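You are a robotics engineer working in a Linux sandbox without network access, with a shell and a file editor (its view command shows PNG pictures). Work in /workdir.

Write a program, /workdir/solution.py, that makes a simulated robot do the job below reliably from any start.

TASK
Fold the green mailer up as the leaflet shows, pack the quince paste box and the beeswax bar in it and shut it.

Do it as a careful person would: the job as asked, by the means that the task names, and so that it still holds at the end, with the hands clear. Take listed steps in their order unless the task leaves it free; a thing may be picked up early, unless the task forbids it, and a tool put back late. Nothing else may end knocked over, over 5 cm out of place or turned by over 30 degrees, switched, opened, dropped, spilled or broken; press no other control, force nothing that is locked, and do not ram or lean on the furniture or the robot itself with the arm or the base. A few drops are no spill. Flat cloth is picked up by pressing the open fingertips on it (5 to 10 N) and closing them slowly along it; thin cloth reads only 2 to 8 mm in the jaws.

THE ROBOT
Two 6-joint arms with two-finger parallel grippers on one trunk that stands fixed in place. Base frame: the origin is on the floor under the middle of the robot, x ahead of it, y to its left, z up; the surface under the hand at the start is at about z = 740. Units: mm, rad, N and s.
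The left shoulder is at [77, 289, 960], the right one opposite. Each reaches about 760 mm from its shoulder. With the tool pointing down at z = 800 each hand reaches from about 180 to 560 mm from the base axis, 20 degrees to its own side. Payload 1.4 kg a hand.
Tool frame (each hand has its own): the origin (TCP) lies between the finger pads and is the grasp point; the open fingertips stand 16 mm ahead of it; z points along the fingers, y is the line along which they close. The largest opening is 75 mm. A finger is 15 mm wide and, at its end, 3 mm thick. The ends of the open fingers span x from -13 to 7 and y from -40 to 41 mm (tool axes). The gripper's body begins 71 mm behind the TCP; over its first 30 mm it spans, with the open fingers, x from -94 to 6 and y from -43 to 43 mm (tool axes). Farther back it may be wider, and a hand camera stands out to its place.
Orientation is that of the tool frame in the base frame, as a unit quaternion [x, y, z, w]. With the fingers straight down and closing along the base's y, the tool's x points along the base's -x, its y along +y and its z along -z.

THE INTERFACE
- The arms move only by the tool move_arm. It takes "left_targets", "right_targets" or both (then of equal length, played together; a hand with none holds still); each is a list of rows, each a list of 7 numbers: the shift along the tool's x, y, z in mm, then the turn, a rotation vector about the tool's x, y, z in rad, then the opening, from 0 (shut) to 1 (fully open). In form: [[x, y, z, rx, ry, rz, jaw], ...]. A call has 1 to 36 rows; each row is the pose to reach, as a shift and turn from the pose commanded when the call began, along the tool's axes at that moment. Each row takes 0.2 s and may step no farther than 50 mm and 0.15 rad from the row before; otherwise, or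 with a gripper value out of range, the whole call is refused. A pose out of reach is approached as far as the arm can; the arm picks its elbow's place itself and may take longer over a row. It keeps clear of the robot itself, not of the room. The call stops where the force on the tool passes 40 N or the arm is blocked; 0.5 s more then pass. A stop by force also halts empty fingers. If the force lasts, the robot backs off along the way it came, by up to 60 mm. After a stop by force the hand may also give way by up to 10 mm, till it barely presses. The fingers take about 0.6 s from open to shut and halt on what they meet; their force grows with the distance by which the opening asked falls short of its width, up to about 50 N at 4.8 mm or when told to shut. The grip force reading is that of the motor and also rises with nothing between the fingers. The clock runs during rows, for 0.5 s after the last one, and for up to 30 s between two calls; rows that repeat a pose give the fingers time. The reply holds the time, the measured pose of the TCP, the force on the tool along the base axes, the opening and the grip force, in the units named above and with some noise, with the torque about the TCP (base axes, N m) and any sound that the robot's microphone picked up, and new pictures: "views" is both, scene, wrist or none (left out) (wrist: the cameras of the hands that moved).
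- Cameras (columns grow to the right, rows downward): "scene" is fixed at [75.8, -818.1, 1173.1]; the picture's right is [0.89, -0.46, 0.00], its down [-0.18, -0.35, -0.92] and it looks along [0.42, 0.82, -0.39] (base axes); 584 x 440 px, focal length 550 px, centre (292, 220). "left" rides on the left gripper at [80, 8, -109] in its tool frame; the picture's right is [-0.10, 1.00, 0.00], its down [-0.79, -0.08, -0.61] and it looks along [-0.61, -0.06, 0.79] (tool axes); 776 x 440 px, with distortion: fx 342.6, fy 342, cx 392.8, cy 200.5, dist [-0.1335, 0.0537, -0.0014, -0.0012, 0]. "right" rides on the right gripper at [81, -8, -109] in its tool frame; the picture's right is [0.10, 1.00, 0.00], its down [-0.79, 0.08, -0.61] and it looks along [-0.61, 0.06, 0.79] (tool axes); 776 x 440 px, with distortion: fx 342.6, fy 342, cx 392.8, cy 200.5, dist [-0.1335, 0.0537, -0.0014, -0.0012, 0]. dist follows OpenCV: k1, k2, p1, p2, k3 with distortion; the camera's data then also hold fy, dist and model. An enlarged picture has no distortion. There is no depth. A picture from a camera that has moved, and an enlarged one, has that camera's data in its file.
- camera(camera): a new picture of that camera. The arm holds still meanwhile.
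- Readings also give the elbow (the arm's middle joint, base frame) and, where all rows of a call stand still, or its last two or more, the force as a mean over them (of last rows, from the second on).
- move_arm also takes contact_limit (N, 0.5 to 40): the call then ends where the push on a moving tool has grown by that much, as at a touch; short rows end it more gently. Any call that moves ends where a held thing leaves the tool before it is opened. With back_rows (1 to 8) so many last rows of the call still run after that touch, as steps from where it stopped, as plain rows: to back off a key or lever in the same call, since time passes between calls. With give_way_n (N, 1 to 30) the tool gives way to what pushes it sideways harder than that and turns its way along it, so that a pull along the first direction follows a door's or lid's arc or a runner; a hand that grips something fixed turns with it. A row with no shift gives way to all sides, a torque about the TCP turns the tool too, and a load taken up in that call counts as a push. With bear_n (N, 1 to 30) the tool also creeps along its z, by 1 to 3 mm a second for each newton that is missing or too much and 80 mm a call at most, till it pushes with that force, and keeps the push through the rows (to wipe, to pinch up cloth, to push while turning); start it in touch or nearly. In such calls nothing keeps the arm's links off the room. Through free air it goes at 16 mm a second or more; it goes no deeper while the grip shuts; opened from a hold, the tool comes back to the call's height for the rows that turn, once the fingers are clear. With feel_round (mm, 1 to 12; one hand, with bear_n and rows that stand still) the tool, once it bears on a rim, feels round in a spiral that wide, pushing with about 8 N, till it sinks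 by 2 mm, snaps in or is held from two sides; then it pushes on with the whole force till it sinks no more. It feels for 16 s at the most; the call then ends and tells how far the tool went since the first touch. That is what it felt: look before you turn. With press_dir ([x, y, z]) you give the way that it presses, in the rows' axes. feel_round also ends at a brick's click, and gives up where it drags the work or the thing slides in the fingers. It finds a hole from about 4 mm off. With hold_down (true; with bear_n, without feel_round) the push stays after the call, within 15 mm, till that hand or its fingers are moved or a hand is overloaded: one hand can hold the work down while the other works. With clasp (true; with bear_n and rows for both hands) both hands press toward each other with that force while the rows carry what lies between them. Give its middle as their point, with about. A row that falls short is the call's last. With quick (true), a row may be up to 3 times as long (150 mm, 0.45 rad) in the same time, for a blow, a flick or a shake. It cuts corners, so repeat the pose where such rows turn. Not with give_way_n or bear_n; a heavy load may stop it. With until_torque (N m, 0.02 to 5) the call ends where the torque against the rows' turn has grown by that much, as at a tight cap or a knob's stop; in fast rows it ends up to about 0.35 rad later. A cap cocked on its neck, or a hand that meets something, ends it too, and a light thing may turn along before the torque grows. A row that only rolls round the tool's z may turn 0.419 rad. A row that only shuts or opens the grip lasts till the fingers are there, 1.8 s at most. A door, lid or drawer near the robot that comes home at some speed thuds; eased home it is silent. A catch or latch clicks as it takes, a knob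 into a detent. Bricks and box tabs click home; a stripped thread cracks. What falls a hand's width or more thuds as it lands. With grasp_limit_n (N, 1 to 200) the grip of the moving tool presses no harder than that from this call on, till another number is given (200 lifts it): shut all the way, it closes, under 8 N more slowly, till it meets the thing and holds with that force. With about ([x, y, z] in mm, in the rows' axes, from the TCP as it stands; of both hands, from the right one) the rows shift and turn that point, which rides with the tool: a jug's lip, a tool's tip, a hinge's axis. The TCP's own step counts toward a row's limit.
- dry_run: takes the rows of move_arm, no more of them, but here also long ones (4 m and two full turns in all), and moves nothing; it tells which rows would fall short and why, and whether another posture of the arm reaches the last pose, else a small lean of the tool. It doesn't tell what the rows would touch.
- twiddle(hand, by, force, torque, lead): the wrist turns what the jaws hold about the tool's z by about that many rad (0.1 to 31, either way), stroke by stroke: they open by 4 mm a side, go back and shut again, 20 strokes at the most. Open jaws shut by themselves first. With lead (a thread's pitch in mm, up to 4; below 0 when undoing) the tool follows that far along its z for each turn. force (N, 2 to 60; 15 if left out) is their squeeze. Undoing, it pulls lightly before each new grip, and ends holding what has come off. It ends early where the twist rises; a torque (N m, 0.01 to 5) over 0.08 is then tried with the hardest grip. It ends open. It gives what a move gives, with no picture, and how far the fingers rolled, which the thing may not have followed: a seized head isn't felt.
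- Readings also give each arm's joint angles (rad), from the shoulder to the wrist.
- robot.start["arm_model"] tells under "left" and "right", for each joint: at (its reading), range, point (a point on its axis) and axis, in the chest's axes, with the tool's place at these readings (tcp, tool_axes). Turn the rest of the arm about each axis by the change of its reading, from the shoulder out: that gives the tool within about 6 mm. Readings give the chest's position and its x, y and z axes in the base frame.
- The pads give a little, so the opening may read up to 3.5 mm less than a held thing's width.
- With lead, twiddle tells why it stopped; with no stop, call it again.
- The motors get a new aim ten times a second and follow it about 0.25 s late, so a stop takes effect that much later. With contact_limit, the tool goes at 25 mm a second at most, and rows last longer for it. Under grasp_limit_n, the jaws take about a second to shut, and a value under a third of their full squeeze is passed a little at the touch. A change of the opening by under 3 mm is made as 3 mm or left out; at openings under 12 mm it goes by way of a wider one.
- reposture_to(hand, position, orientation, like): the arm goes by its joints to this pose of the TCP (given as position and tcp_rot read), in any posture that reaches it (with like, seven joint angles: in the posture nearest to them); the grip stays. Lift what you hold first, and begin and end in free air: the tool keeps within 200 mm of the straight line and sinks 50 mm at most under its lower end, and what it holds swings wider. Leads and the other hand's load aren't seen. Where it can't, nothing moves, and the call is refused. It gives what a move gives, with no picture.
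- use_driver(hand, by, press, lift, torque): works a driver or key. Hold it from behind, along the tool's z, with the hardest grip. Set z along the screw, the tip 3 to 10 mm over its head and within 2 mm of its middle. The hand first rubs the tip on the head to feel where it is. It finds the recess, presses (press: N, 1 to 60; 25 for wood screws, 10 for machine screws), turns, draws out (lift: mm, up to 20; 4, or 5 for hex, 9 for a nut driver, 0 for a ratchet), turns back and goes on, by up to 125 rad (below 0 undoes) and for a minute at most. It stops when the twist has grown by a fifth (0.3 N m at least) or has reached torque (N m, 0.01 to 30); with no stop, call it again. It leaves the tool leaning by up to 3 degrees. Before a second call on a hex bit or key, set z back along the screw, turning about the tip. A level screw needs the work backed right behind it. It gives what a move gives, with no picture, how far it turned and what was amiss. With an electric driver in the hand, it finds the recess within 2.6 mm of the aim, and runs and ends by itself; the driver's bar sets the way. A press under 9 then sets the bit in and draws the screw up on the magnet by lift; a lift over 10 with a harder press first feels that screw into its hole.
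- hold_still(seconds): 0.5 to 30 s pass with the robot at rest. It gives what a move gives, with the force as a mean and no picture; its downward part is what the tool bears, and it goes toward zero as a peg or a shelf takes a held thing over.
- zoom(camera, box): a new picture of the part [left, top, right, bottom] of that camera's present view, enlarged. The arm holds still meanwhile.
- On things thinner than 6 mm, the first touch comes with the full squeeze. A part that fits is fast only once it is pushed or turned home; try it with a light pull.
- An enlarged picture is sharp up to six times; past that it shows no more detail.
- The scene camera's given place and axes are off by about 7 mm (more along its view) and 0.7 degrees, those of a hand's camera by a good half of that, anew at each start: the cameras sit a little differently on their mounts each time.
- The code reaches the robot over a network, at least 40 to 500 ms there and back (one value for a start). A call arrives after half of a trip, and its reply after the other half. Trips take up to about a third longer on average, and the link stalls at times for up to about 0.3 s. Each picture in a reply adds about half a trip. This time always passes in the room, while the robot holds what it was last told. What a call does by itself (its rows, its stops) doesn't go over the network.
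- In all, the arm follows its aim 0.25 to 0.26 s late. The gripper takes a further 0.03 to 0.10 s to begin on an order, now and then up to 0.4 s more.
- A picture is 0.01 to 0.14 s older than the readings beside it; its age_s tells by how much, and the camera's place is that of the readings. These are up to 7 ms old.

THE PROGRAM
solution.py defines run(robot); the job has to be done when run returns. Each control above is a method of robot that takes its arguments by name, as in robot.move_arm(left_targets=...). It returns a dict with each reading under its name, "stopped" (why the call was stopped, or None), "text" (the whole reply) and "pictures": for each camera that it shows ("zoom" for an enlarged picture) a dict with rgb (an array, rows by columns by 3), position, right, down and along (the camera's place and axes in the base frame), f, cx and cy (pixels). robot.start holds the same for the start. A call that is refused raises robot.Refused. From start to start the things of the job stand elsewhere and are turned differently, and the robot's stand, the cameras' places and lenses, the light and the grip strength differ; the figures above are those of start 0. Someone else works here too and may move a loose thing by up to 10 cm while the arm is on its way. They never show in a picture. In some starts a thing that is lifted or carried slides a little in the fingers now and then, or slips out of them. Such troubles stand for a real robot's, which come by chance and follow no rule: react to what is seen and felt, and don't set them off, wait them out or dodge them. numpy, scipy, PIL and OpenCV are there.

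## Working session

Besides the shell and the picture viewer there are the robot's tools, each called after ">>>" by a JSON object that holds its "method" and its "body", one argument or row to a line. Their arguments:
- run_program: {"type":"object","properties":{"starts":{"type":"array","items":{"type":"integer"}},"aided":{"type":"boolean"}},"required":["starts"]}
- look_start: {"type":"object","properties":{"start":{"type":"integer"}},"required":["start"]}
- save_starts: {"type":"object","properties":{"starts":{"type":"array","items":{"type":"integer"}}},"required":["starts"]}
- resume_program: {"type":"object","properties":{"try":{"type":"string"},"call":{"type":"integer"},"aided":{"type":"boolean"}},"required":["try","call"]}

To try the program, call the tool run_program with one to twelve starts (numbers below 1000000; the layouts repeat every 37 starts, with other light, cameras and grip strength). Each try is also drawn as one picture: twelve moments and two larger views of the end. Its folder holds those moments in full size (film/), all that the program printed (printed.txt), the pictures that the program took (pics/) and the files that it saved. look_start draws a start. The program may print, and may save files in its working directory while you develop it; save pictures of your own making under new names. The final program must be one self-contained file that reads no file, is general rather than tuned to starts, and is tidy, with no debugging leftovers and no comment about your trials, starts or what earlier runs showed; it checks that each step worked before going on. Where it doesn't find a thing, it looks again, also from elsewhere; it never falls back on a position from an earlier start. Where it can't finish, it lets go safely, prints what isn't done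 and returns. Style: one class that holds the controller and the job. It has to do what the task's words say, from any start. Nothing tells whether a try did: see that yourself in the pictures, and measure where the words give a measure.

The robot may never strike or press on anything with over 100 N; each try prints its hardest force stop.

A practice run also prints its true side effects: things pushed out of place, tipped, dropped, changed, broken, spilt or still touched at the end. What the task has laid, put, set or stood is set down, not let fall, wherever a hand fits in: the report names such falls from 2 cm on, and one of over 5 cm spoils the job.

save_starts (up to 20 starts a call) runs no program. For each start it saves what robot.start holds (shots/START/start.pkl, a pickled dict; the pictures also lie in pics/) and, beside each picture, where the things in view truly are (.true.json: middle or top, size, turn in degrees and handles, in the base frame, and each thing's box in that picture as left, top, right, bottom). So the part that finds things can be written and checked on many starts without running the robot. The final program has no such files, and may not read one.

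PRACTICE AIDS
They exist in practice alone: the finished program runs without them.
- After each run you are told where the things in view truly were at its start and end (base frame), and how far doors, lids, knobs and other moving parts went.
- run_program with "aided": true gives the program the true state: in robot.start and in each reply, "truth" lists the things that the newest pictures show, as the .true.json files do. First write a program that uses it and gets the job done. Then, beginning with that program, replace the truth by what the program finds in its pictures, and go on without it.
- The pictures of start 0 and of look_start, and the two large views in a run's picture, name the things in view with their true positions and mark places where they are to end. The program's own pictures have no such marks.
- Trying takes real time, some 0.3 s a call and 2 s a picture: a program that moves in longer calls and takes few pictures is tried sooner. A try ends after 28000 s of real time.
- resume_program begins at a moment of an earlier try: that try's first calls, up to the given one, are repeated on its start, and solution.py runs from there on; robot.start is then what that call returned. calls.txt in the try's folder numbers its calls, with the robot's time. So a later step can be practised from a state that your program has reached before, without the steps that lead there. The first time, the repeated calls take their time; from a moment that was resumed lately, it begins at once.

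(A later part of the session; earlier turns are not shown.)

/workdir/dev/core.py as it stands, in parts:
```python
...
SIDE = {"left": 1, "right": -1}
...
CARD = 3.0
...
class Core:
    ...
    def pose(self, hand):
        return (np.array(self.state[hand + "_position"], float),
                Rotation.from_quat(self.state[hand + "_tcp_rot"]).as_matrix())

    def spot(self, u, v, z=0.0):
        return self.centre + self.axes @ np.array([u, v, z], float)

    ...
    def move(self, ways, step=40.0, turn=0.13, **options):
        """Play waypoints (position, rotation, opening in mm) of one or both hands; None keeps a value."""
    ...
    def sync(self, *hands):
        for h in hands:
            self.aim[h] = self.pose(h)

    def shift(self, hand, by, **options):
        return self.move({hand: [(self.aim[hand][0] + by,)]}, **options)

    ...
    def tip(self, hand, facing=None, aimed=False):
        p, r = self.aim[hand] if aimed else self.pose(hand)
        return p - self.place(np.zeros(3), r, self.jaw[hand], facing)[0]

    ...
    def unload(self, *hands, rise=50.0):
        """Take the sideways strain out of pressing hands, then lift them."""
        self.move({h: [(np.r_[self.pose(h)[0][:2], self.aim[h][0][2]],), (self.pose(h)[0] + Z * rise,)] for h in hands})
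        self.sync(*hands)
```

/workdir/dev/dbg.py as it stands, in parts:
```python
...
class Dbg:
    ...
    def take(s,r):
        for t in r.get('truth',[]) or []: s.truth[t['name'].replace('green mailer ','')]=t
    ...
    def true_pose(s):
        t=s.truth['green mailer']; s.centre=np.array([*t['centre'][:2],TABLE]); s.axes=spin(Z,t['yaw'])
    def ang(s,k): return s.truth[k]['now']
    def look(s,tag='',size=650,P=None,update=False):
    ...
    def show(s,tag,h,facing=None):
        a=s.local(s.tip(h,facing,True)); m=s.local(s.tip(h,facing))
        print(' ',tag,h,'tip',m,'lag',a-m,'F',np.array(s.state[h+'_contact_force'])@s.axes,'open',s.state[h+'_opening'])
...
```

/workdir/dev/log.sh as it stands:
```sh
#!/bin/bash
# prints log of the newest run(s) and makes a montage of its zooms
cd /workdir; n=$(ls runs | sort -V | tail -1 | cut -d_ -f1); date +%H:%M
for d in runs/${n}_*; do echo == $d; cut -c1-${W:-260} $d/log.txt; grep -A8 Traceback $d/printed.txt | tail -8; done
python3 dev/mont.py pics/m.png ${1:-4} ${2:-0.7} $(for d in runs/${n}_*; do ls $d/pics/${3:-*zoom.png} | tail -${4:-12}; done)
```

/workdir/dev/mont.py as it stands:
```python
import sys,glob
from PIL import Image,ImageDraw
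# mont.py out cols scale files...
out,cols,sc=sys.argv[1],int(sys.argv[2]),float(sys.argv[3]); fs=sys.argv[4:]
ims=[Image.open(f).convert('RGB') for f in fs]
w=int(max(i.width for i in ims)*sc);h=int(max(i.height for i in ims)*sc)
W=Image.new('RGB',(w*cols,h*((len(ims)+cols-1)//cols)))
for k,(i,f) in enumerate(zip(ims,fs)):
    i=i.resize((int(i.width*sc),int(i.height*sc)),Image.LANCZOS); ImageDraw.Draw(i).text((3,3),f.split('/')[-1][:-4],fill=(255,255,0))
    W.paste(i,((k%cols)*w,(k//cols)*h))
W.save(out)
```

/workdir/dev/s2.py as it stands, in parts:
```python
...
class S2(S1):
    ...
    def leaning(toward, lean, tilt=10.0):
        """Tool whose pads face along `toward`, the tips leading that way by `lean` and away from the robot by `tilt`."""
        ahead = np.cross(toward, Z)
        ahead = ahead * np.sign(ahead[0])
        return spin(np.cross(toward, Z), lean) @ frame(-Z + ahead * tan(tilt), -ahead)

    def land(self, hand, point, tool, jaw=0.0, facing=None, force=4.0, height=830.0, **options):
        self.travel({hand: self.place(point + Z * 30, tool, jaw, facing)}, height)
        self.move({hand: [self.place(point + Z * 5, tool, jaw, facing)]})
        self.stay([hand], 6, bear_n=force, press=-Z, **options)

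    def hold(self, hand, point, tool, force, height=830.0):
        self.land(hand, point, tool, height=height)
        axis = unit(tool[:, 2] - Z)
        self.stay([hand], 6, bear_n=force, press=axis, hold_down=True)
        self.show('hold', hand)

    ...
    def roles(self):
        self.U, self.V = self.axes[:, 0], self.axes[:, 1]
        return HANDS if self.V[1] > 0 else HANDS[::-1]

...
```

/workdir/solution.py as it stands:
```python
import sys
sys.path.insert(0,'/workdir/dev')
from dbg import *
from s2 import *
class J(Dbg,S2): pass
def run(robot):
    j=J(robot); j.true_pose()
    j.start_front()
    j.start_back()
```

>>> {"method": "resume_program", "body": {
  "try": "024_start0",
  "call": 26,
  "aided": true
}}

```text
start 0: the program ran to its end; ended at 79 s after 31 calls; force stops 0; side effects: farm box is still touched; picture: runs/025_start0/film.png
truly, at the start (base frame, mm): green mailer middle [433.0, -103.0, 741.0], turned -14.0 degrees; quince paste box middle [486.0, 309.0, 749.0], turned 53.0 degrees; green mailer inside top [434.0, -99.0, 743.0], turned -14.0 degrees; beeswax bar middle [346.0, -350.0, 749.0], turned -18.0 degrees; green mailer left lid wing middle [371.0, 101.0, 741.0], turned to 0.0 degrees (shut 90.0, open 0.0); green mailer left back ear middle [338.0, 14.0, 741.0], turned to 0.0 degrees (shut 90.0, open 0.0); green mailer left front ear middle [293.0, -161.0, 741.0], turned to -0.0 degrees (shut 90.0, open 0.0); green mailer left outer wall middle [306.0, -71.0, 741.0], turned to -0.0 degrees (shut 90.0, open 0.0); green mailer lid middle [478.0, 73.0, 741.0], turned to -0.0 degrees (shut 90.0, open 0.0); green mailer left wall top middle [272.0, -62.0, 741.0], turned to 0.0 degrees (shut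 90.0, open 0.0); green mailer left inner wall middle [237.0, -53.0, 741.0], turned to 0.0 degrees (shut 90.0, open 0.0); green mailer back wall middle [456.0, -14.0, 741.0], turned to -0.0 degrees (shut 90.0, open 0.0); green mailer front wall middle [411.0, -192.0, 741.0], turned to 0.0 degrees (shut 90.0, open 0.0); green mailer tuck flap middle [499.0, 156.0, 741.0], turned to -0.0 degrees (shut 90.0, open 0.0); green mailer right lid wing middle [586.0, 45.0, 741.0], turned to 0.0 degrees (shut 90.0, open 0.0); green mailer right front ear middle [528.0, -221.0, 741.0], turned to -0.0 degrees (shut 90.0, open 0.0)
truly, at the end (base frame, mm): green mailer middle [433.0, 10.0, 741.0], turned -4.0 degrees; quince paste box middle [488.0, 462.0, 749.0], turned 0.0 degrees; green mailer inside top [433.0, 14.0, 743.0], turned -4.0 degrees; beeswax bar middle [491.0, -454.0, 749.0], turned 1.0 degrees; green mailer front wall middle [426.0, -81.0, 742.0], turned to 0.8 degrees (shut 90.0, open 0.0); green mailer tuck flap middle [453.0, 277.0, 742.0], turned to -0.0 degrees (shut 90.0, open 0.0); green mailer left front ear middle [306.0, -71.0, 742.0], turned to 0.1 degrees (shut 90.0, open 0.0); green mailer right front ear middle [547.0, -88.0, 742.0], turned to 0.3 degrees (shut 90.0, open 0.0); green mailer left outer wall middle [302.0, 20.0, 742.0], turned to 0.0 degrees (shut 90.0, open 0.0); green mailer right outer wall middle [564.0, 1.0, 742.0], turned to 0.1 degrees (shut 90.0, open 0.0); green mailer back wall middle [440.0, 102.0, 742.0], turned to 0.0 degrees (shut 90.0, open 0.0); green mailer lid middle [446.0, 191.0, 742.0], turned to -0.0 degrees (shut 90.0, open 0.0); green mailer left wall top middle [267.0, 23.0, 742.0], turned to 0.0 degrees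 (shut 90.0, open 0.0); green mailer right wall top middle [600.0, -2.0, 742.0], turned to -0.0 degrees (shut 90.0, open 0.0); green mailer left lid wing middle [336.0, 200.0, 742.0], turned to 0.4 degrees (shut 90.0, open 0.0); green mailer left back ear middle [319.0, 109.0, 742.0], turned to 0.3 degrees (shut 90.0, open 0.0)
truly, parts that move: green mailer left lid wing turns from 90 (shut) to 0 (open) degrees: 0 at the start, 0 to 0.4 on the way, 0.4 at the end; green mailer left back ear turns from 90 (shut) to 0 (open) degrees: 0 at the start, 0 to 0.3 on the way, 0.3 at the end; green mailer left front ear turns from 90 (shut) to 0 (open) degrees: -0 at the start, -0 to 0.2 on the way, 0.1 at the end; green mailer left outer wall turns from 90 (shut) to 0 (open) degrees: -0 at the start, -0 to -0 on the way, 0 at the end; green mailer lid turns from 90 (shut) to 0 (open) degrees: -0 at the start, -0 to 0.1 on the way, -0 at the end; green mailer left wall top turns from 90 (shut) to 0 (open) degrees: 0 at the start, 0 to 0 on the way, 0 at the end; green mailer left inner wall turns from 90 (shut) to 0 (open) degrees: 0 at the start, 0 to 0 on the way, 0 at the end; green mailer back wall turns from 90 (shut) to 0 (open) degrees: -0 at the start, -0.1 to -0 on the way, 0 at the end
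```

```bash
/workdir/dev/log.sh
```

```text
16:30
== runs/025_start0
  hold left tip [-26.4  27.5   0.9] lag [1.4 2.5 7.1] F [-4.2  6.9 24.4] open 0.0
  landed right tip [ -26.3 -137.1    2.9] lag [1.3 0.1 2.1] F [-1.4 -1.5  8.1] open 44.8
  nipped right tip [ -27.7 -115.7    3.1] lag [ 2.7 13.7  1.9] F [-2.6 -7.4  8.8] open 45.4
  up right tip [ -27.  -115.2    5.5] lag [ 2.  12.7  3.3] F [ 3.8 -2.6 -2.4] open 45.4
# up t None box [427.0, -6.0, 741.0] -5.0 0 {'fw': 1}
  up right tip [-24.1 -86.8  53.3] lag [-0.9 -0.3  0.8] F [ 0.8  0.6 -2. ] open 45.0
# front up t None box [427.0, -6.0, 741.0] -5.0 0 {'fw': 1}
# front rest t None box [427.0, -6.0, 742.0] -5.0 0 {'fw': 1}
  hold right tip [  3.5 -24.    7.4] lag [ -3.5 -11.    0.6] F [-2.4 -7.1 16.7] open 0.0
# held t None box [432.0, 6.0, 741.0] -4.0 0 {'fw': 1}
  landed left tip [ -2.  308.9   0.4] lag [2.3 1.1 4.6] F [0.1 0.9 5.6] open 44.8
  nipped left tip [  1.9 296.5   0.2] lag [ -2.3 -19.5   4.8] F [1.8 8.  3.4] open 45.5
  up left tip [ -2.1 283.2  43. ] lag [ 1.9  0.2 -1.1] F [-0.9 -0.5 -2.3] open 45.0
# back 10 t None box [433.0, 10.0, 741.0] -4.0 0 {'fw': 1}
  up left tip [ -2.9 253.4 119.8] lag [ 2.2  1.7 -0.2] F [ 0.   0.  -1.8] open 45.0
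# back 30 t None box [433.0, 10.0, 741.0] -4.0 0 {'fw': 1}
# back rest t None box [433.0, 10.0, 741.0] -4.0 0 {'fw': 1}
```

View /workdir/pics/m.png

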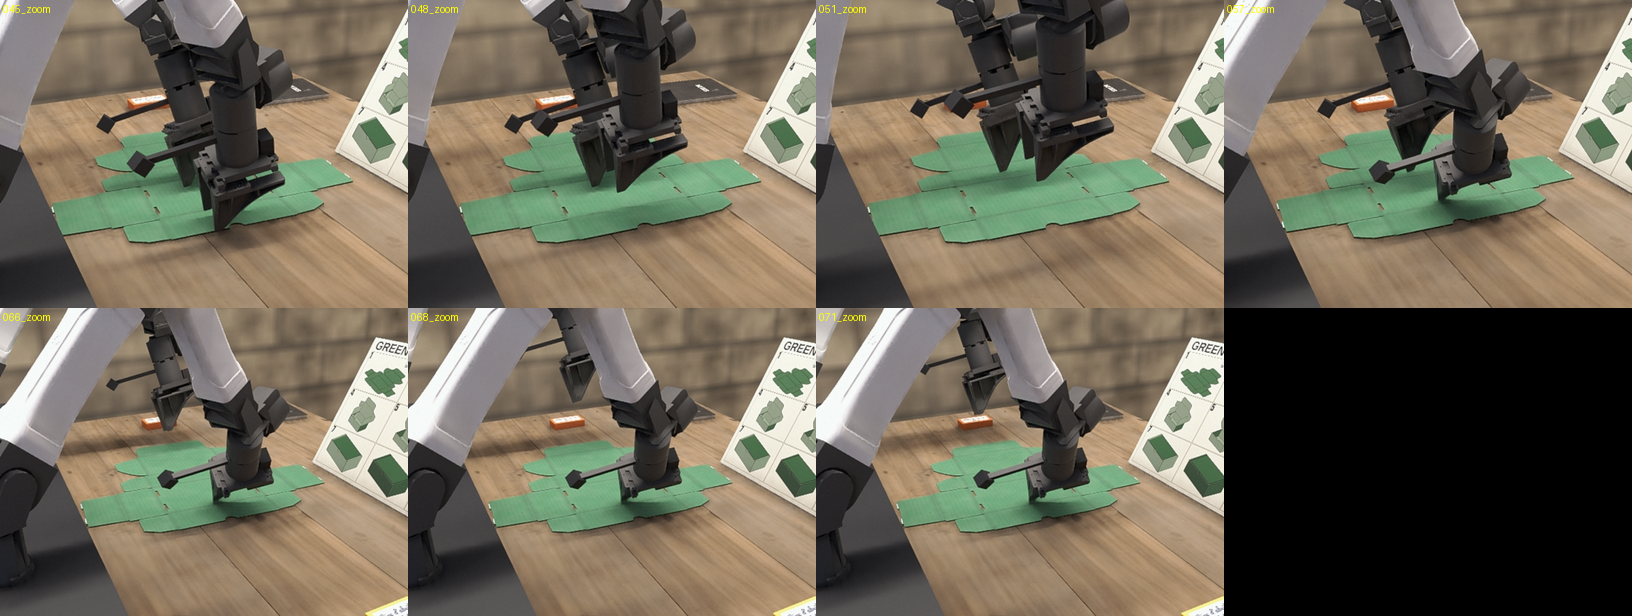

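```bash
cd /workdir/runs; for r in 013_start5 014_start5 016_start5 017_start0; do echo "=== $r"; grep -v "^ *$" $r/solution.py | sed -n 4,40p | cut -c1-220; cut -c1-200 $r/printed.txt | head -24; done
```

```text
=== 013_start5
def run(robot):
    b=Bot(robot)
    c,M=mailer(b); W=lambda *p:c+M@np.array(p,float)
    RL=tool(-50,25)
    b.move({'left':[at(W(-70,20,150),RL),at(W(-70,20,12),RL,(7,0,16))]})
    press(b,'left',20,rows=10,hold_down=True)
    for tilt,jaw,x,y,pts in ((20,1,148,-90,[(138,15),(128,25),(112,28),(140,28),(104,28),(140,28),(95,28),(140,28),(85,28),(140,28),(75,28),(140,28)]),
                             (20,1,235,0,[(224,20),(218,40),(195,45),(170,45),(200,45),(140,45),(200,45),(120,45),(200,45),(100,45),(200,45),(85,45),(200,45)])):
        c,M=mailer(b);U=-M[:,0]
        RR=M@rv([0,np.radians(tilt),0])@tool(90,0)
        sg=-np.sign(RR[:,1]@U); off=(0,sg*(37.5*jaw+3),16)
        print('--',tilt,jaw)
        b.move({'right':[at(W(x+14,y,120),RR,off,jaw),at(W(x+14,y,4),RR,off,jaw)]})
        press(b,'right',4,rows=10)
        rel(b,'right',U*26,bear=2,step=1.5)
        for u,z in pts:
            b.move({'right':[at(W(u,y,z),RR,off,jaw)]},step=4); short(b,'right',(u,z)); look(b,W(110,y,50),330)
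        rel(b,'right',-U*25+Z*120)
-- 20 1
(138, 15) tip [ 344.4 -245.6  779.2] lag [0.2 9.  4.7] F [0.5, -2.8, -1.7]   box [440.0, -136.0, 741.0] -93.0 0 {'rfe': 12}
(128, 25) tip [ 344.2 -241.1  787.8] lag [ 0.9 14.5  6.1] F [-0.8, -5.9, -2.3]   box [440.0, -136.0, 741.0] -93.0 0 {'rfe': 22}
(112, 28) tip [ 339.8 -231.8  791.8] lag [ 6.2 21.2  5.1] F [0.0, -7.7, 2.6]   box [439.0, -135.0, 741.0] -95.0 0 {'rfe': 28}
(140, 28) tip [ 345.2 -239.3  795.7] lag [-0.7  0.7  1.2] F [2.3, 0.2, -0.5]   box [439.0, -135.0, 741.0] -95.0 0 {'rfe': 9}
(104, 28) tip [ 347.4 -201.5  798. ] lag [-1.  -1.1 -1.1] F [-2.6, -0.6, 0.7]   box [439.0, -135.0, 741.0] -95.0 0 {'rfe': 9}
(140, 28) tip [ 346.1 -238.   797.7] lag [-1.6 -0.6 -0.8] F [-0.2, 0.8, -1.2]   box [439.0, -135.0, 741.0] -95.0 0 {'rfe': 9}
(95, 28) tip [ 346.9 -193.2  797.7] lag [-0.  -0.4 -0.8] F [-1.8, -1.6, 2.0]   box [440.0, -135.0, 741.0] -95.0 0 {'rfe': 9}
(140, 28) tip [ 346.3 -239.5  796.2] lag [-1.8  0.9  0.7] F [-1.1, 0.1, -0.6]   box [440.0, -135.0, 741.0] -95.0 0 {'rfe': 9}
(85, 28) tip [ 348.4 -184.1  797.9] lag [-1.   0.5 -1. ] F [-1.6, -0.8, 1.4]   box [440.0, -135.0, 741.0] -95.0 0 {'rfe': 9}
(140, 28) tip [ 346.1 -239.   796.2] lag [-1.6  0.4  0.7] F [-0.2, 0.2, -1.5]   box [440.0, -135.0, 741.0] -95.0 0 {'rfe': 9}
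(75, 28) tip [ 348.4 -174.2  798.3] lag [-0.5  0.6 -1.4] F [-2.9, -0.6, 0.4]   box [440.0, -135.0, 741.0] -95.0 0 {'rfe': 9}
(140, 28) tip [ 347.8 -238.7  795.7] lag [-3.3  0.1  1.2] F [-1.1, 0.4, 0.7]   box [440.0, -135.0, 741.0] -95.0 0 {'rfe': 9}
-- 20 1
(224, 20) tip [ 425.  -334.8  784.4] lag [-1.7  9.1  4.5] F [0.2, -0.8, -2.5]   box [440.0, -135.0, 741.0] -95.0 0 {'riw': 2, 'rwt': 3, 'rfe': 9, 'row': 4}
(218, 40) tip [ 425.8 -329.3  804.2] lag [-2.   9.6  4.7] F [-1.0, -3.7, -1.0]   box [440.0, -135.0, 741.0] -95.0 0 {'riw': 8, 'rwt': 8, 'rfe': 9, 'row': 8}
(195, 45) tip [ 426.7 -316.   809.9] lag [-0.9 19.2  4. ] F [-0.6, -8.4, 3.5]   box [440.0, -135.0, 741.0] -95.0 0 {'riw': 23, 'rwt': 19, 'rfe': 9}
(170, 45) tip [ 426.8 -307.5  809.2] lag [ 1.2 35.6  4.7] F [2.1, -12.7, 10.2]   box [440.0, -135.0, 741.0] -95.0 0 {'riw': 32, 'rwt': 15, 'rfe': 9}
(200, 45) tip [ 426.9 -316.8  810.6] lag [-1.5 15.   3.3] F [-0.5, -3.4, 2.9]   box [440.0, -135.0, 741.0] -95.0 0 {'riw': 29, 'rwt': 14, 'rfe': 9}
(140, 45) tip [ 427.4 -282.4  817.1] lag [ 3.2 40.4 -3.2] F [0.3, -10.9, 27.3]   box [440.0, -135.0, 741.0] -95.0 0 {'riw': 72, 'rfe': 9}
(200, 45) tip [ 427.1 -314.8  811.9] lag [-1.7 13.   2. ] F [-3.4, -2.3, 3.9]   box [440.0, -135.0, 741.0] -95.0 0 {'riw': 43, 'rwt': 3, 'rfe': 9}
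(120, 45) tip [ 434.4 -225.2  813. ] lag [-2.   3.1  0.9] F [-0.8, -1.6, 2.3]   box [440.0, -135.0, 741.0] -95.0 0 {'riw': 125, 'rwt': 14, 'rfe': 9, 'row': 3}
(200, 45) tip [ 429.3 -301.3  813.9] lag [-3.9 -0.5 -0. ] F [-2.7, 0.1, -0.4]   box [440.0, -135.0, 741.0] -95.0 0 {'riw': 66, 'rwt': 7, 'rfe': 9, 'row': 1}
(100, 45) tip [ 435.6 -204.5  814.2] lag [-1.5  2.3 -0.3] F [-2.7, 0.1, 0.6]   box [441.0, -135.0, 741.0] -95.0 0 {'riw': 68, 'rwt': 5, 'rfe': 9}
=== 014_start5
def run(robot):
    b=Bot(robot)
    c,M=mailer(b); W=lambda *p:c+M@np.array(p,float)
    RL=tool(-50,25)
    b.move({'left':[at(W(-85,30,150),RL),at(W(-85,30,12),RL,(7,0,16))]})
    press(b,'left',20,rows=10,hold_down=True)
    x,y,jaw=148,-90,1
    U=-M[:,0]
    RR=M@rv([0,np.radians(20),0])@tool(90,0)
    sg=-np.sign(RR[:,1]@U); off=(0,sg*(37.5*jaw+3),16)
    b.move({'right':[at(W(x+14,y,120),RR,off,jaw),at(W(x+14,y,4),RR,off,jaw)]})
    press(b,'right',4,rows=10)
    rel(b,'right',U*26,bear=2,step=1.5)
    arc=lambda a,r,du=0,dz=0:W(95+r*np.cos(np.radians(a))+du,y,2+r*np.sin(np.radians(a))+dz)
    b.move({'right':[at(arc(a,53,-9,3),RR,off,1) for a in (10,20,30,40,50)]},step=4); short(b,'right','50'); look(b,W(110,y,30),250)
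    b.move({'right':[at(W(165,y,45),RR,off,1)]}); short(b,'right','rel'); look(b,W(110,y,30),250)
    RR=M@rv([0,np.radians(20),0])@tool(90,0); off=(0,0,16)
    b.move({'right':[at(W(165,y,65),RR,off,0),at(W(165,y,4),RR,off,0)]})
    b.move({'right':[at(W(140,y,4),RR,off,0),at(W(128,y,16),RR,off,0),at(W(115,y,26),RR,off,0)]},step=4); short(b,'right','re'); look(b,W(110,y,30),250)
    for top in (90,120,150,170):
        way=[at(arc(a-9,38),RR,off,0) for a in range(70,top+1,10)]
        b.move({'right':way},step=6); short(b,'right',top); look(b,W(110,y,30),250)
        b.move({'right':way[::-1]+[at(W(140,y,20),RR,off,0)]},step=10); short(b,'right','rel'); look(b,W(110,y,30),250)
    robot.hold_still(seconds=20); look(b,W(110,y,30),250)
    way=[at(arc(a-9,38),RR,off,0) for a in range(70,171,10)]
    b.move({'right':way},step=6); robot.hold_still(seconds=20);short(b,'right','held'); look(b,W(110,y,30),250)
    b.move({'right':way[::-1]+[at(W(140,y,20),RR,off,0)]},step=10); short(b,'right','rel'); look(b,W(110,y,30),250)
50 tip [ 346.  -220.8  812.2] lag [-0.5  2.1  2.3] F [0.3, -1.1, -1.5]   box [440.0, -136.0, 741.0] -94.0 0 {}
rel tip [ 345.2 -263.9  812.2] lag [-2.   0.4  1.7] F [-2.7, 0.6, 0.4]   box [440.0, -136.0, 741.0] -94.0 0 {}
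re tip [ 345.3 -253.   778.9] lag [-1.5  1.4  2.1] F [0.5, 0.0, -1.2]   box [438.0, -135.0, 741.0] -96.0 0 {'rfe': 2}
90 tip [ 346.2 -238.2  794.2] lag [-1.6  0.6  0.4] F [0.0, -0.6, -1.6]   box [438.0, -135.0, 741.0] -96.0 0 {'rfe': 2}
rel tip [ 344.1 -277.4  776.8] lag [-1.6  0.8 -1.8] F [-0.6, 0.4, 1.1]   box [438.0, -135.0, 741.0] -96.0 0 {'rfe': 2}
120 tip [ 347.1 -218.5  794. ] lag [-1.5  0.5 -1.5] F [-1.8, -0.4, 0.6]   box [438.0, -135.0, 741.0] -96.0 0 {'rfe': 2}
rel tip [ 343.5 -276.7  776.9] lag [-1.   0.1 -1.9] F [-0.4, 1.5, 2.2]   box [438.0, -135.0, 741.0] -96.0 0 {'rfe': 2}
150 tip [ 348.5 -201.5  782.5] lag [-2.1 -0.6 -1.6] F [0.6, -1.4, 1.6]   box [438.0, -135.0, 741.0] -96.0 0 {'rfe': 2}
rel tip [ 342.9 -278.3  775.2] lag [-0.4  1.7 -0.2] F [-1.7, 0.4, 1.7]   box [438.0, -135.0, 741.0] -96.0 0 {'rfe': 2}
170 tip [ 347.9 -195.3  770.6] lag [-1.2 -0.4 -1.2] F [-0.4, -0.1, 2.4]   box [438.0, -135.0, 741.0] -96.0 0 {'rfe': 2}
rel tip [ 343.7 -277.3  775.5] lag [-1.2  0.7 -0.5] F [-1.3, 0.8, 1.7]   box [438.0, -135.0, 741.0] -96.0 0 {'rfe': 2}
   box [439.0, -136.0, 741.0] -96.0 0 {'rfe': 2}
held tip [ 348.6 -194.6  771. ] lag [-1.9 -1.1 -1.6] F [0.2, -0.2, 1.2]   box [439.0, -136.0, 741.0] -96.0 0 {'rfe': 2}
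rel tip [ 343.3 -276.8  774.5] lag [-0.8  0.2  0.5] F [-0.2, 0.9, 0.6]   box [439.0, -136.0, 741.0] -96.0 0 {'rfe': 2}
=== 016_start5
def run(robot):
    b=Bot(robot); look(b,(440,-200,750))
    c,M=mailer(b); W=lambda *p:c+M@np.array(p,float)
    y=-97
    arc=lambda a,r,du=0,dz=0:W(95+r*np.cos(np.radians(a))+du,y,2+r*np.sin(np.radians(a))+dz)
    RR=M@rv([0,np.radians(20),0])@tool(90,0); off=(0,0,16)
    way=[at(arc(a-9,38),RR,off,0) for a in range(70,171,10)]
    for n in (1,2,4):
        b.move({'right':way},step=6)
        for k in range(n): robot.hold_still(seconds=30)
        short(b,'right','held'); look(b,W(110,y,30),250)
        b.move({'right':way[::-1]+[at(W(140,y,20),RR,off,0)]},step=10); short(b,'right','rel'); look(b,W(110,y,30),250)
    robot.hold_still(seconds=30); look(b,W(110,y,30),250)
   box [441.0, -131.0, 741.0] -100.0 0 {'rfe': 92, 'riw': 54, 'rwt': 4}
held tip [ 332.8 -177.   770.3] lag [ 1.5 -0.7 -0.9] F [-0.3, -0.2, 1.9]   box [442.0, -132.0, 741.0] -100.0 0 {'rfe': 165, 'riw': 54, 'rwt': 4}
rel tip [ 319.9 -257.   775.8] lag [ 0.3 -0.4 -0.8] F [-0.5, 0.4, 1.7]   box [442.0, -132.0, 741.0] -100.0 0 {'rfe': 99, 'riw': 54, 'rwt': 4}
held tip [ 332.3 -176.6  771.6] lag [ 2.  -1.1 -2.2] F [-0.8, -1.2, 1.9]   box [442.0, -132.0, 741.0] -101.0 0 {'rfe': 162, 'riw': 54, 'rwt': 4}
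rel tip [ 319.3 -256.1  774.3] lag [ 0.9 -1.3  0.7] F [-0.8, 0.6, 2.0]   box [442.0, -132.0, 741.0] -101.0 0 {'rfe': 99, 'riw': 54, 'rwt': 4}
held tip [ 332.4 -176.7  771.1] lag [ 1.9 -1.  -1.7] F [-2.4, -1.7, 1.9]   box [443.0, -134.0, 741.0] -101.0 0 {'rfe': 163, 'riw': 54, 'rwt': 4}
rel tip [ 319.1 -257.9  775.7] lag [ 1.1  0.5 -0.7] F [-0.3, 0.5, 1.4]   box [443.0, -134.0, 741.0] -101.0 0 {'rfe': 99, 'riw': 54, 'rwt': 4}
   box [443.0, -134.0, 741.0] -101.0 0 {'rfe': 99, 'riw': 54, 'rwt': 4}
=== 017_start0
def run(robot):
    b=Bot(robot)
    c,M=mailer(b); W=lambda *p:c+M@np.array(p,float); V=M[:,1]
    RR=tool(50,25); RL=tool(-14,0)
    b.move({'right':[at(W(0,20,150),RR),at(W(0,20,10),RR,(7,0,16))],'left':[at(W(0,280,150),RL,jaw=1)]})
    press(b,'right',20,rows=10,hold_down=True)
    edge_lift(b,'left',W(0,297,0),-V,170,30); look(b,W(0,150,50),500)
    rel(b,'left',-V*30+Z*35,step=5); short(b,'left','more'); look(b,W(0,150,50),500)
    rel(b,'left',V*70+Z*0,step=10); short(b,'left','rel'); look(b,W(0,150,50),500)
    sync(b,'left');sync(b,'right')
    rel(b,'left',Z*80)
    RL=tool(-60,25)
    b.move({'right':[at(W(0,20,120),RR),at(W(0,-150,120),tool(0,0),jaw=1)]})
    b.move({'left':[at(W(-40,30,170),RL),at(W(-40,30,10),RL,(7,0,16))]})
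    press(b,'left',20,rows=10,hold_down=True)
    for k in range(3):
        look(b,W(0,0,50),700)
        c,M=mailer(b)
        if b.angles().get('front wall',0)>5: break
        edge_lift(b,'right',W(-35,-124,0),V,65,50); look(b,W(0,-80,30),350)
        rel(b,'right',-V*45,step=10); sync(b,'right'); short(b,'right','rel')
  !! ['left hand out of reach, approached as far as the arm can: row 9 (row 9: joint 4 at its end (1 is at the shoulder); short by 12.0 mm and 0.017 rad)']
in tip [493.2 154.4 764. ] lag [  1.2 -11.    1.1] F [1.2, 2.4, 2.8]
top tip [488.7 124.1 848.9] lag [ 0.2 -2.8  3.2] F [3.0, -0.8, 0.4]   box [432.0, -109.0, 742.0] -14.0 0 {}
more tip [480.4  94.3 885.6] lag [ 1.3 -2.1  1.5] F [-7.5, 3.0, -1.1]   box [432.0, -109.0, 742.0] -14.0 0 {}
rel tip [496.8 162.5 884.3] lag [ 1.8 -2.4  2.8] F [0.9, 0.2, 0.3]   box [432.0, -109.0, 742.0] -14.0 0 {}
  !! ['left hand out of reach, approached as far as the arm can: row 1 (row 1: joint 4 at its end (1 is at the shoulder); short by 9.0 mm and 0.0 rad)']
   box [432.0, -109.0, 741.0] -14.0 0 {}
in tip [ 376.2 -185.8  764.1] lag [2.3 6.8 0.8] F [-3.7, -3.1, 4.2]
top tip [ 386.2 -171.5  808.9] lag [-2.1 15.   7.8] F [0.9, -8.5, -4.1]   box [432.0, -109.0, 741.0] -14.0 0 {'fw': 1}
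rel tip [ 375.1 -200.2  814.5] lag [0. 0. 0.] F [3.4, 0.5, -1.4]   box [432.0, -109.0, 741.0] -14.0 0 {'fw': 1}
in tip [ 375.5 -186.5  764.3] lag [3.  7.5 0.6] F [-2.9, -3.8, 4.8]
top tip [ 384.6 -171.9  810.1] lag [-0.5 15.4  6.6] F [0.2, -7.9, -4.5]   box [432.0, -110.0, 741.0] -14.0 0 {'fw': 1}
rel tip [ 374.4 -202.3  814.8] lag [0. 0. 0.] F [2.6, 0.4, -0.5]   box [432.0, -110.0, 741.0] -14.0 0 {'fw': 1}
in tip [ 375.5 -184.5  764.7] lag [3.  4.5 0.2] F [-3.6, -2.5, 3.4]
top tip [ 384.8 -171.7  811.9] lag [-0.7 14.2  4.8] F [1.7, -8.4, -4.6]   box [432.0, -110.0, 741.0] -14.0 0 {'fw': 1}
rel tip [ 372.4 -199.9  815.2] lag [0. 0. 0.] F [2.3, 0.3, -0.4]
```

```bash
cd /workdir/dev && cat >> dbg.py <<'EOF'
    def close_up(s,h,facing=None,px=130,tag=''):
        sg=SIDE[h]; o=np.array([80,8*sg,-109.]); r=np.array([-.1*sg,1,0]); d=np.array([-.79,-.08*sg,-.61]); a=np.array([-.61,-.06*sg,.79])
        p,R=s.pose(h); q=(s.tip(h,facing)-p)@R+[5,0,0]-o
        u=392.8+342*(q@r)/(q@a); v=200.5+342*(q@d)/(q@a)
        r=s.robot.zoom(camera=h,box=[int(u-px/2),int(v-px*.33),int(u+px/2),int(v+px*.33)]); s.take(r)
        t=s.truth['green mailer']
        print('#',tag,'box',t['centre'],t['yaw'],{''.join(w[0] for w in k.split()):v['now'] for k,v in s.truth.items() if 'now' in v and abs(v['now'])>0.6})
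EOF
cat > /workdir/solution.py <<'EOF'
import sys
sys.path.insert(0,'/workdir/dev')
from dbg import *
from s2 import *
class J(Dbg,S2): pass
def run(robot):
    j=J(robot); j.true_pose()
    back, front = j.roles(); V=j.V
    j.hold(back, j.spot(-25, 35, CARD), j.leaning(-V, 15, 12), 30)
    for lean,tilt,pre in ((10,0,32),(22,0,32),(35,0,32)):
        print('== lean',lean)
        j.true_pose()
        tool=j.leaning(V,lean,tilt)
        j.land(front,j.spot(-25,-137),tool,75,V,height=790); j.show('landed',front,V)
        j.shift(front,V*(13+pre),step=5,bear_n=2.5,press=-Z); j.show('nipped',front,V); j.close_up(front,V)
        for k,dz in enumerate((2,2,2,2,3,3,4,6,8)):
            j.shift(front,Z*dz,step=2); j.show('up',front,V)
            if k in (2,4,8): j.close_up(front,V)
        j.move({front:[(j.pose(front)[0]-V*35,)]},step=15); j.sync(front)
        j.look('rest',400)
        if j.ang('front wall')>4: break
EOF
```

```text
(no output)
```

>>> {"method": "resume_program", "body": {
  "try": "024_start0",
  "call": 26,
  "aided": true
}}

```text
start 0: the program ran to its end; ended at 96 s after 61 calls; force stops 0; side effects: farm box is still touched; picture: runs/026_start0/film.png
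truly, at the start (base frame, mm): green mailer middle [433.0, -103.0, 741.0], turned -14.0 degrees; quince paste box middle [486.0, 309.0, 749.0], turned 53.0 degrees; green mailer inside top [434.0, -99.0, 743.0], turned -14.0 degrees; beeswax bar middle [346.0, -350.0, 749.0], turned -18.0 degrees; green mailer left lid wing middle [371.0, 101.0, 741.0], turned to 0.0 degrees (shut 90.0, open 0.0); green mailer left back ear middle [338.0, 14.0, 741.0], turned to 0.0 degrees (shut 90.0, open 0.0); green mailer left front ear middle [293.0, -161.0, 741.0], turned to -0.0 degrees (shut 90.0, open 0.0); green mailer left outer wall middle [306.0, -71.0, 741.0], turned to -0.0 degrees (shut 90.0, open 0.0); green mailer lid middle [478.0, 73.0, 741.0], turned to -0.0 degrees (shut 90.0, open 0.0); green mailer left wall top middle [272.0, -62.0, 741.0], turned to 0.0 degrees (shut 90.0, open 0.0); green mailer left inner wall middle [237.0, -53.0, 741.0], turned to 0.0 degrees (shut 90.0, open 0.0); green mailer back wall middle [456.0, -14.0, 741.0], turned to -0.0 degrees (shut 90.0, open 0.0); green mailer front wall middle [411.0, -192.0, 741.0], turned to 0.0 degrees (shut 90.0, open 0.0); green mailer tuck flap middle [499.0, 156.0, 741.0], turned to -0.0 degrees (shut 90.0, open 0.0); green mailer right lid wing middle [586.0, 45.0, 741.0], turned to 0.0 degrees (shut 90.0, open 0.0); green mailer right front ear middle [528.0, -221.0, 741.0], turned to -0.0 degrees (shut 90.0, open 0.0)
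truly, at the end (base frame, mm): green mailer middle [428.0, -6.0, 741.0], turned -5.0 degrees; quince paste box middle [488.0, 462.0, 749.0], turned 0.0 degrees; green mailer inside top [428.0, -3.0, 743.0], turned -5.0 degrees; beeswax bar middle [491.0, -454.0, 749.0], turned 1.0 degrees; green mailer back wall middle [435.0, 85.0, 741.0], turned to 0.0 degrees (shut 90.0, open 0.0); green mailer front wall middle [420.0, -97.0, 742.0], turned to 0.2 degrees (shut 90.0, open 0.0); green mailer left back ear middle [314.0, 93.0, 742.0], turned to 0.3 degrees (shut 90.0, open 0.0); green mailer left outer wall middle [297.0, 4.0, 742.0], turned to 0.1 degrees (shut 90.0, open 0.0); green mailer left front ear middle [300.0, -87.0, 742.0], turned to 0.1 degrees (shut 90.0, open 0.0); green mailer left wall top middle [261.0, 7.0, 742.0], turned to -0.0 degrees (shut 90.0, open 0.0); green mailer lid middle [443.0, 174.0, 742.0], turned to 0.0 degrees (shut 90.0, open 0.0); green mailer right back ear middle [556.0, 74.0, 742.0], turned to 0.3 degrees (shut 90.0, open 0.0); green mailer right front ear middle [541.0, -106.0, 742.0], turned to 0.3 degrees (shut 90.0, open 0.0); green mailer right outer wall middle [558.0, -17.0, 742.0], turned to 0.1 degrees (shut 90.0, open 0.0); green mailer left lid wing middle [332.0, 184.0, 742.0], turned to 0.4 degrees (shut 90.0, open 0.0); green mailer left inner wall middle [226.0, 10.0, 742.0], turned to -0.0 degrees (shut 90.0, open 0.0)
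truly, parts that move: green mailer left lid wing turns from 90 (shut) to 0 (open) degrees: 0 at the start, 0 to 0.4 on the way, 0.4 at the end; green mailer left back ear turns from 90 (shut) to 0 (open) degrees: 0 at the start, 0 to 0.3 on the way, 0.3 at the end; green mailer left front ear turns from 90 (shut) to 0 (open) degrees: -0 at the start, -0 to 0.2 on the way, 0.1 at the end; green mailer left outer wall turns from 90 (shut) to 0 (open) degrees: -0 at the start, -0 to 0.1 on the way, 0.1 at the end; green mailer lid turns from 90 (shut) to 0 (open) degrees: -0 at the start, -0 to 0.1 on the way, 0 at the end; green mailer left wall top turns from 90 (shut) to 0 (open) degrees: 0 at the start, 0 to 0 on the way, -0 at the end; green mailer left inner wall turns from 90 (shut) to 0 (open) degrees: 0 at the start, 0 to 0 on the way, -0 at the end; green mailer back wall turns from 90 (shut) to 0 (open) degrees: -0 at the start, -0.1 to -0 on the way, 0 at the end
```

```bash
/workdir/dev/log.sh 5 0.5 '*zoom.png' 15
```

```text
16:37
== runs/026_start0
  hold left tip [-26.5  32.1  -0.1] lag [1.5 2.9 8.1] F [-4.9  8.4 29.6] open 0.0
== lean 10
  landed right tip [ -26.  -136.4   -0.1] lag [ 1.  -0.6  5.1] F [-2.6 -0.8  5.4] open 74.9
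  nipped right tip [ -29.2 -114.    -0.1] lag [ 4.2 22.   5.1] F [-1.9 -9.6  3.4] open 75.1
#  box [427.0, -6.0, 741.0] -5.0 {}
  up right tip [ -29.2 -113.8    0.2] lag [ 4.2 21.8  6.8] F [-2.3 -9.5  1.7] open 75.1
  up right tip [ -28.8 -114.1    1.1] lag [ 3.8 22.1  7.9] F [ 3.1 -4.6 -1.7] open 75.1
  up right tip [ -28.6 -114.1    2.1] lag [ 3.6 22.1  8.9] F [ 2.3 -7.6 -2.3] open 75.1
#  box [427.0, -6.0, 741.0] -5.0 {'fw': 0.8}
  up right tip [ -28.5 -114.1    4.1] lag [ 3.5 22.1  8.9] F [ 4.5 -3.2 -2.5] open 75.1
  up right tip [ -28.6 -114.1    7.6] lag [ 3.6 22.1  8.4] F [ 0.8 -5.3 -2.3] open 75.1
#  box [427.0, -6.0, 741.0] -5.0 {'fw': 5.7}
  up right tip [ -28.5 -113.7    9.8] lag [ 3.5 21.7  9.2] F [-0.1 -5.5 -4.2] open 75.1
  up right tip [ -28.8 -100.    12.8] lag [ 3.8  8.  10.2] F [ 1.9  0.4 -2.4] open 75.1
  up right tip [-23.8 -93.1  20.1] lag [-1.2  1.1  8.9] F [ 1.9  0.2 -2.1] open 75.1
  up right tip [-24.5 -93.   27.8] lag [-0.5  1.   9.2] F [ 0.8  0.4 -1.4] open 75.1
#  box [427.0, -6.0, 741.0] -5.0 {}
# rest t None box [428.0, -6.0, 741.0] -5.0 0 {}
== lean 22
  landed right tip [ -24.7 -134.1    0.9] lag [-0.3 -2.9  4.1] F [-2.7 -2.5  8.2] open 74.9
  nipped right tip [ -26.7 -113.9    1.1] lag [ 1.7 21.9  3.9] F [ -1.9 -10.5   7.1] open 75.1
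#  box [428.0, -6.0, 741.0] -5.0 {}
  up right tip [ -26.3 -114.     1.8] lag [ 1.3 22.   5.2] F [-1.6 -9.1  2.9] open 75.1
  up right tip [ -26.1 -113.8    2.3] lag [ 1.1 21.8  6.7] F [-1.6 -9.5  0.3] open 75.1
  up right tip [ -26.2 -113.9    3.2] lag [ 1.2 21.9  7.8] F [ 4.3 -6.  -1.4] open 75.1
#  box [428.0, -6.0, 741.0] -5.0 {}
  up right tip [ -25.9 -113.8    4.5] lag [ 0.9 21.8  8.5] F [ 3.  -5.8 -2.2] open 75.1
  up right tip [ -25.7 -113.8    7.2] lag [ 0.7 21.8  8.8] F [ 1.3 -6.6 -3.3] open 75.1
#  box [428.0, -6.0, 741.0] -5.0 {'fw': 3.9}
  up right tip [ -25.7 -113.7    9. ] lag [ 0.7 21.7 10. ] F [ 0.1 -6.5 -2.8] open 75.1
  up right tip [ -25.6 -113.2   13.1] lag [ 0.6 21.2  9.9] F [-0.1 -7.9 -4.4] open 75.1
  up right tip [-25.8 -93.2  24.4] lag [0.8 1.2 4.6] F [ 2.  -0.  -1.6] open 75.1
  up right tip [-23.5 -91.2  32.9] lag [-1.5 -0.8  4.1] F [ 1.2  0.7 -1.6] open 75.1
#  box [428.0, -6.0, 741.0] -5.0 {}
# rest t None box [428.0, -6.0, 741.0] -5.0 0 {}
== lean 35
  landed right tip [ -24.4 -136.3    2.4] lag [-0.6 -0.7  2.6] F [ 1.4 -2.1  6.7] open 74.9
  nipped right tip [ -25.2 -115.1    3. ] lag [ 0.2 23.1  2. ] F [  0.5 -13.    9.3] open 75.1
#  box [428.0, -6.0, 741.0] -5.0 {}
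  up right tip [ -24.8 -115.2    3.5] lag [-0.2 23.2  3.5] F [ -2.2 -12.2   4.2] open 75.1
  up right tip [ -24.3 -115.5    3.5] lag [-0.7 23.5  5.5] F [  0.7 -10.    1.8] open 75.1
  up right tip [ -24.  -115.4    4. ] lag [-1.  23.4  7. ] F [-0.6 -9.7 -1.6] open 75.1
#  box [428.0, -6.0, 741.0] -5.0 {}
  up right tip [ -23.9 -115.5    5.4] lag [-1.1 23.5  7.6] F [ 1.8 -8.2 -2.5] open 75.1
  up right tip [ -24.2 -115.4    8.2] lag [-0.8 23.4  7.8] F [ 2.3 -8.6 -3.6] open 75.1
#  box [428.0, -6.0, 741.0] -5.0 {'fw': 3.2}
  up right tip [ -24.4 -115.    10.5] lag [-0.6 23.   8.5] F [ 1.3 -9.3 -2.1] open 75.1
  up right tip [-26.4 -95.7  23.3] lag [ 1.4  3.7 -0.3] F [ 0.7 -1.2 -1.2] open 75.1
  up right tip [-23.2 -92.3  29.9] lag [-1.8  0.3 -0.9] F [ 3.9  0.5 -2.8] open 75.1
  up right tip [-22.9 -92.5  38.4] lag [-2.1  0.5 -1.4] F [-0.2 -0.1 -2.4] open 75.1
#  box [428.0, -6.0, 741.0] -5.0 {}
# rest t None box [428.0, -6.0, 741.0] -5.0 0 {}
```

View /workdir/pics/m.png

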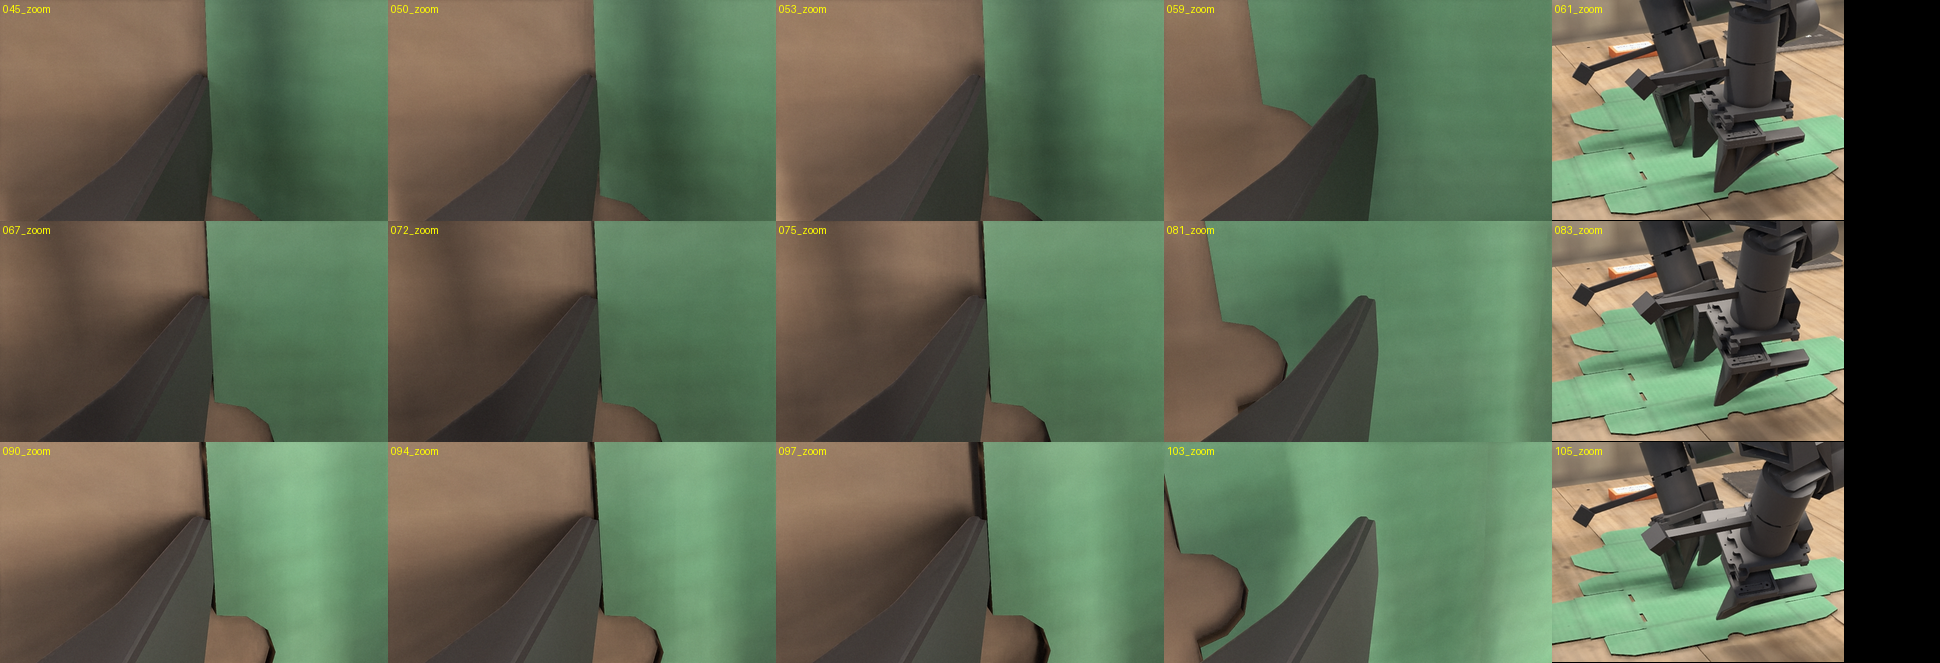

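```bash
cat > /workdir/solution.py <<'EOF'
import sys
sys.path.insert(0,'/workdir/dev')
from dbg import *
from s2 import *
class J(Dbg,S2): pass
def run(robot):
    j=J(robot); j.true_pose()
    back, front = j.roles(); V=j.V
    j.hold(back, j.spot(-25, 40, CARD), j.leaning(-V, 15, 12), 30)
    for lean,tilt,pre in ((25,0,50),(28,0,65),(18,10,55)):
        print('== lean',lean,pre)
        j.true_pose()
        tool=j.leaning(V,lean,tilt)
        j.land(front,j.spot(-30,-137),tool,60,V,height=790); j.show('landed',front,V)
        j.shift(front,V*(13+pre),step=8,bear_n=3,press=-Z); j.show('nipped',front,V)
        for k,dz in enumerate((14,4,4,4,6)):
            j.shift(front,Z*dz,step=4); j.show('up',front,V)
            if k in (1,4): j.close_up(front,V)
        j.move({front:[(j.pose(front)[0]-V*45,)]},step=15); j.sync(front)
        j.look('rest',400)
        if j.ang('front wall')>4: break
    j.unload(back)
    j.hold(front, j.spot(0, -35, CARD), j.leaning(V, 25, 12), 20)
    j.look('held',400,update=True)
    for lean,tilt,pre in ((20,0,32),(25,0,45)):
        print('== lean',lean,pre)
        j.true_pose()
        tool=j.leaning(-V,lean,tilt)
        j.land(back,j.spot(0,310),tool,60,-V,height=830); j.show('landed',back,-V)
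        j.shift(back,-V*(13+pre),step=8,bear_n=3,press=-Z); j.show('nipped',back,-V)
        for k,dz in enumerate((14,10,15,20,25,30)):
            j.shift(back,Z*dz,step=5); j.show('up',back,-V)
            if k in (1,3,5): j.look('up',700)
        j.move({back:[(j.pose(back)[0]+V*70-Z*40,)]},step=15); j.sync(back)
        j.look('rest',700)
        if j.ang('back wall')>3: break
EOF
```

```text
(no output)
```

>>> {"method": "resume_program", "body": {
  "try": "024_start0",
  "call": 26,
  "aided": true
}}

```text
start 0: the program ran to its end; ended at 111 s after 66 calls; force stops 0; side effects: farm box is still touched; picture: runs/027_start0/film.png
truly, at the start (base frame, mm): green mailer middle [433.0, -103.0, 741.0], turned -14.0 degrees; quince paste box middle [486.0, 309.0, 749.0], turned 53.0 degrees; green mailer inside top [434.0, -99.0, 743.0], turned -14.0 degrees; beeswax bar middle [346.0, -350.0, 749.0], turned -18.0 degrees; green mailer left lid wing middle [371.0, 101.0, 741.0], turned to 0.0 degrees (shut 90.0, open 0.0); green mailer left back ear middle [338.0, 14.0, 741.0], turned to 0.0 degrees (shut 90.0, open 0.0); green mailer left front ear middle [293.0, -161.0, 741.0], turned to -0.0 degrees (shut 90.0, open 0.0); green mailer left outer wall middle [306.0, -71.0, 741.0], turned to -0.0 degrees (shut 90.0, open 0.0); green mailer lid middle [478.0, 73.0, 741.0], turned to -0.0 degrees (shut 90.0, open 0.0); green mailer left wall top middle [272.0, -62.0, 741.0], turned to 0.0 degrees (shut 90.0, open 0.0); green mailer left inner wall middle [237.0, -53.0, 741.0], turned to 0.0 degrees (shut 90.0, open 0.0); green mailer back wall middle [456.0, -14.0, 741.0], turned to -0.0 degrees (shut 90.0, open 0.0);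 green mailer front wall middle [411.0, -192.0, 741.0], turned to 0.0 degrees (shut 90.0, open 0.0); green mailer tuck flap middle [499.0, 156.0, 741.0], turned to -0.0 degrees (shut 90.0, open 0.0); green mailer right lid wing middle [586.0, 45.0, 741.0], turned to 0.0 degrees (shut 90.0, open 0.0); green mailer right front ear middle [528.0, -221.0, 741.0], turned to -0.0 degrees (shut 90.0, open 0.0)
truly, at the end (base frame, mm): green mailer middle [430.0, -1.0, 741.0], turned -5.0 degrees; quince paste box middle [488.0, 462.0, 749.0], turned 0.0 degrees; green mailer inside top [430.0, 3.0, 743.0], turned -5.0 degrees; beeswax bar middle [491.0, -454.0, 749.0], turned 1.0 degrees; green mailer front wall middle [423.0, -92.0, 745.0], turned to 5.4 degrees (shut 90.0, open 0.0); green mailer tuck flap middle [451.0, 266.0, 742.0], turned to 0.3 degrees (shut 90.0, open 0.0); green mailer left front ear middle [302.0, -81.0, 744.0], turned to 0.1 degrees (shut 90.0, open 0.0); green mailer right front ear middle [544.0, -100.0, 745.0], turned to 0.3 degrees (shut 90.0, open 0.0); green mailer left outer wall middle [299.0, 10.0, 742.0], turned to 0.0 degrees (shut 90.0, open 0.0); green mailer back wall middle [437.0, 91.0, 741.0], turned to -0.0 degrees (shut 90.0, open 0.0); green mailer right outer wall middle [560.0, -11.0, 742.0], turned to 0.1 degrees (shut 90.0, open 0.0); green mailer lid middle [444.0, 180.0, 742.0], turned to 0.1 degrees (shut 90.0, open 0.0); green mailer left wall top middle [263.0, 12.0, 742.0], turned to -0.0 degrees (shut 90.0, open 0.0); green mailer right wall top middle [596.0, -14.0, 742.0], turned to -0.1 degrees (shut 90.0, open 0.0); green mailer left back ear middle [316.0, 99.0, 742.0], turned to 0.3 degrees (shut 90.0,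 open 0.0); green mailer right back ear middle [558.0, 79.0, 742.0], turned to 0.3 degrees (shut 90.0, open 0.0)
truly, parts that move: green mailer left lid wing turns from 90 (shut) to 0 (open) degrees: 0 at the start, 0 to 0.4 on the way, 0.4 at the end; green mailer left back ear turns from 90 (shut) to 0 (open) degrees: 0 at the start, 0 to 0.3 on the way, 0.3 at the end; green mailer left front ear turns from 90 (shut) to 0 (open) degrees: -0 at the start, -0 to 0.2 on the way, 0.1 at the end; green mailer left outer wall turns from 90 (shut) to 0 (open) degrees: -0 at the start, -0 to 0.1 on the way, 0 at the end; green mailer lid turns from 90 (shut) to 0 (open) degrees: -0 at the start, -0 to 15.1 on the way, 0.1 at the end; green mailer left wall top turns from 90 (shut) to 0 (open) degrees: 0 at the start, 0 to 0 on the way, -0 at the end; green mailer left inner wall turns from 90 (shut) to 0 (open) degrees: 0 at the start, 0 to 0 on the way, 0 at the end; green mailer back wall turns from 90 (shut) to 0 (open) degrees: -0 at the start, -0.1 to 14.8 on the way, -0 at the end
```

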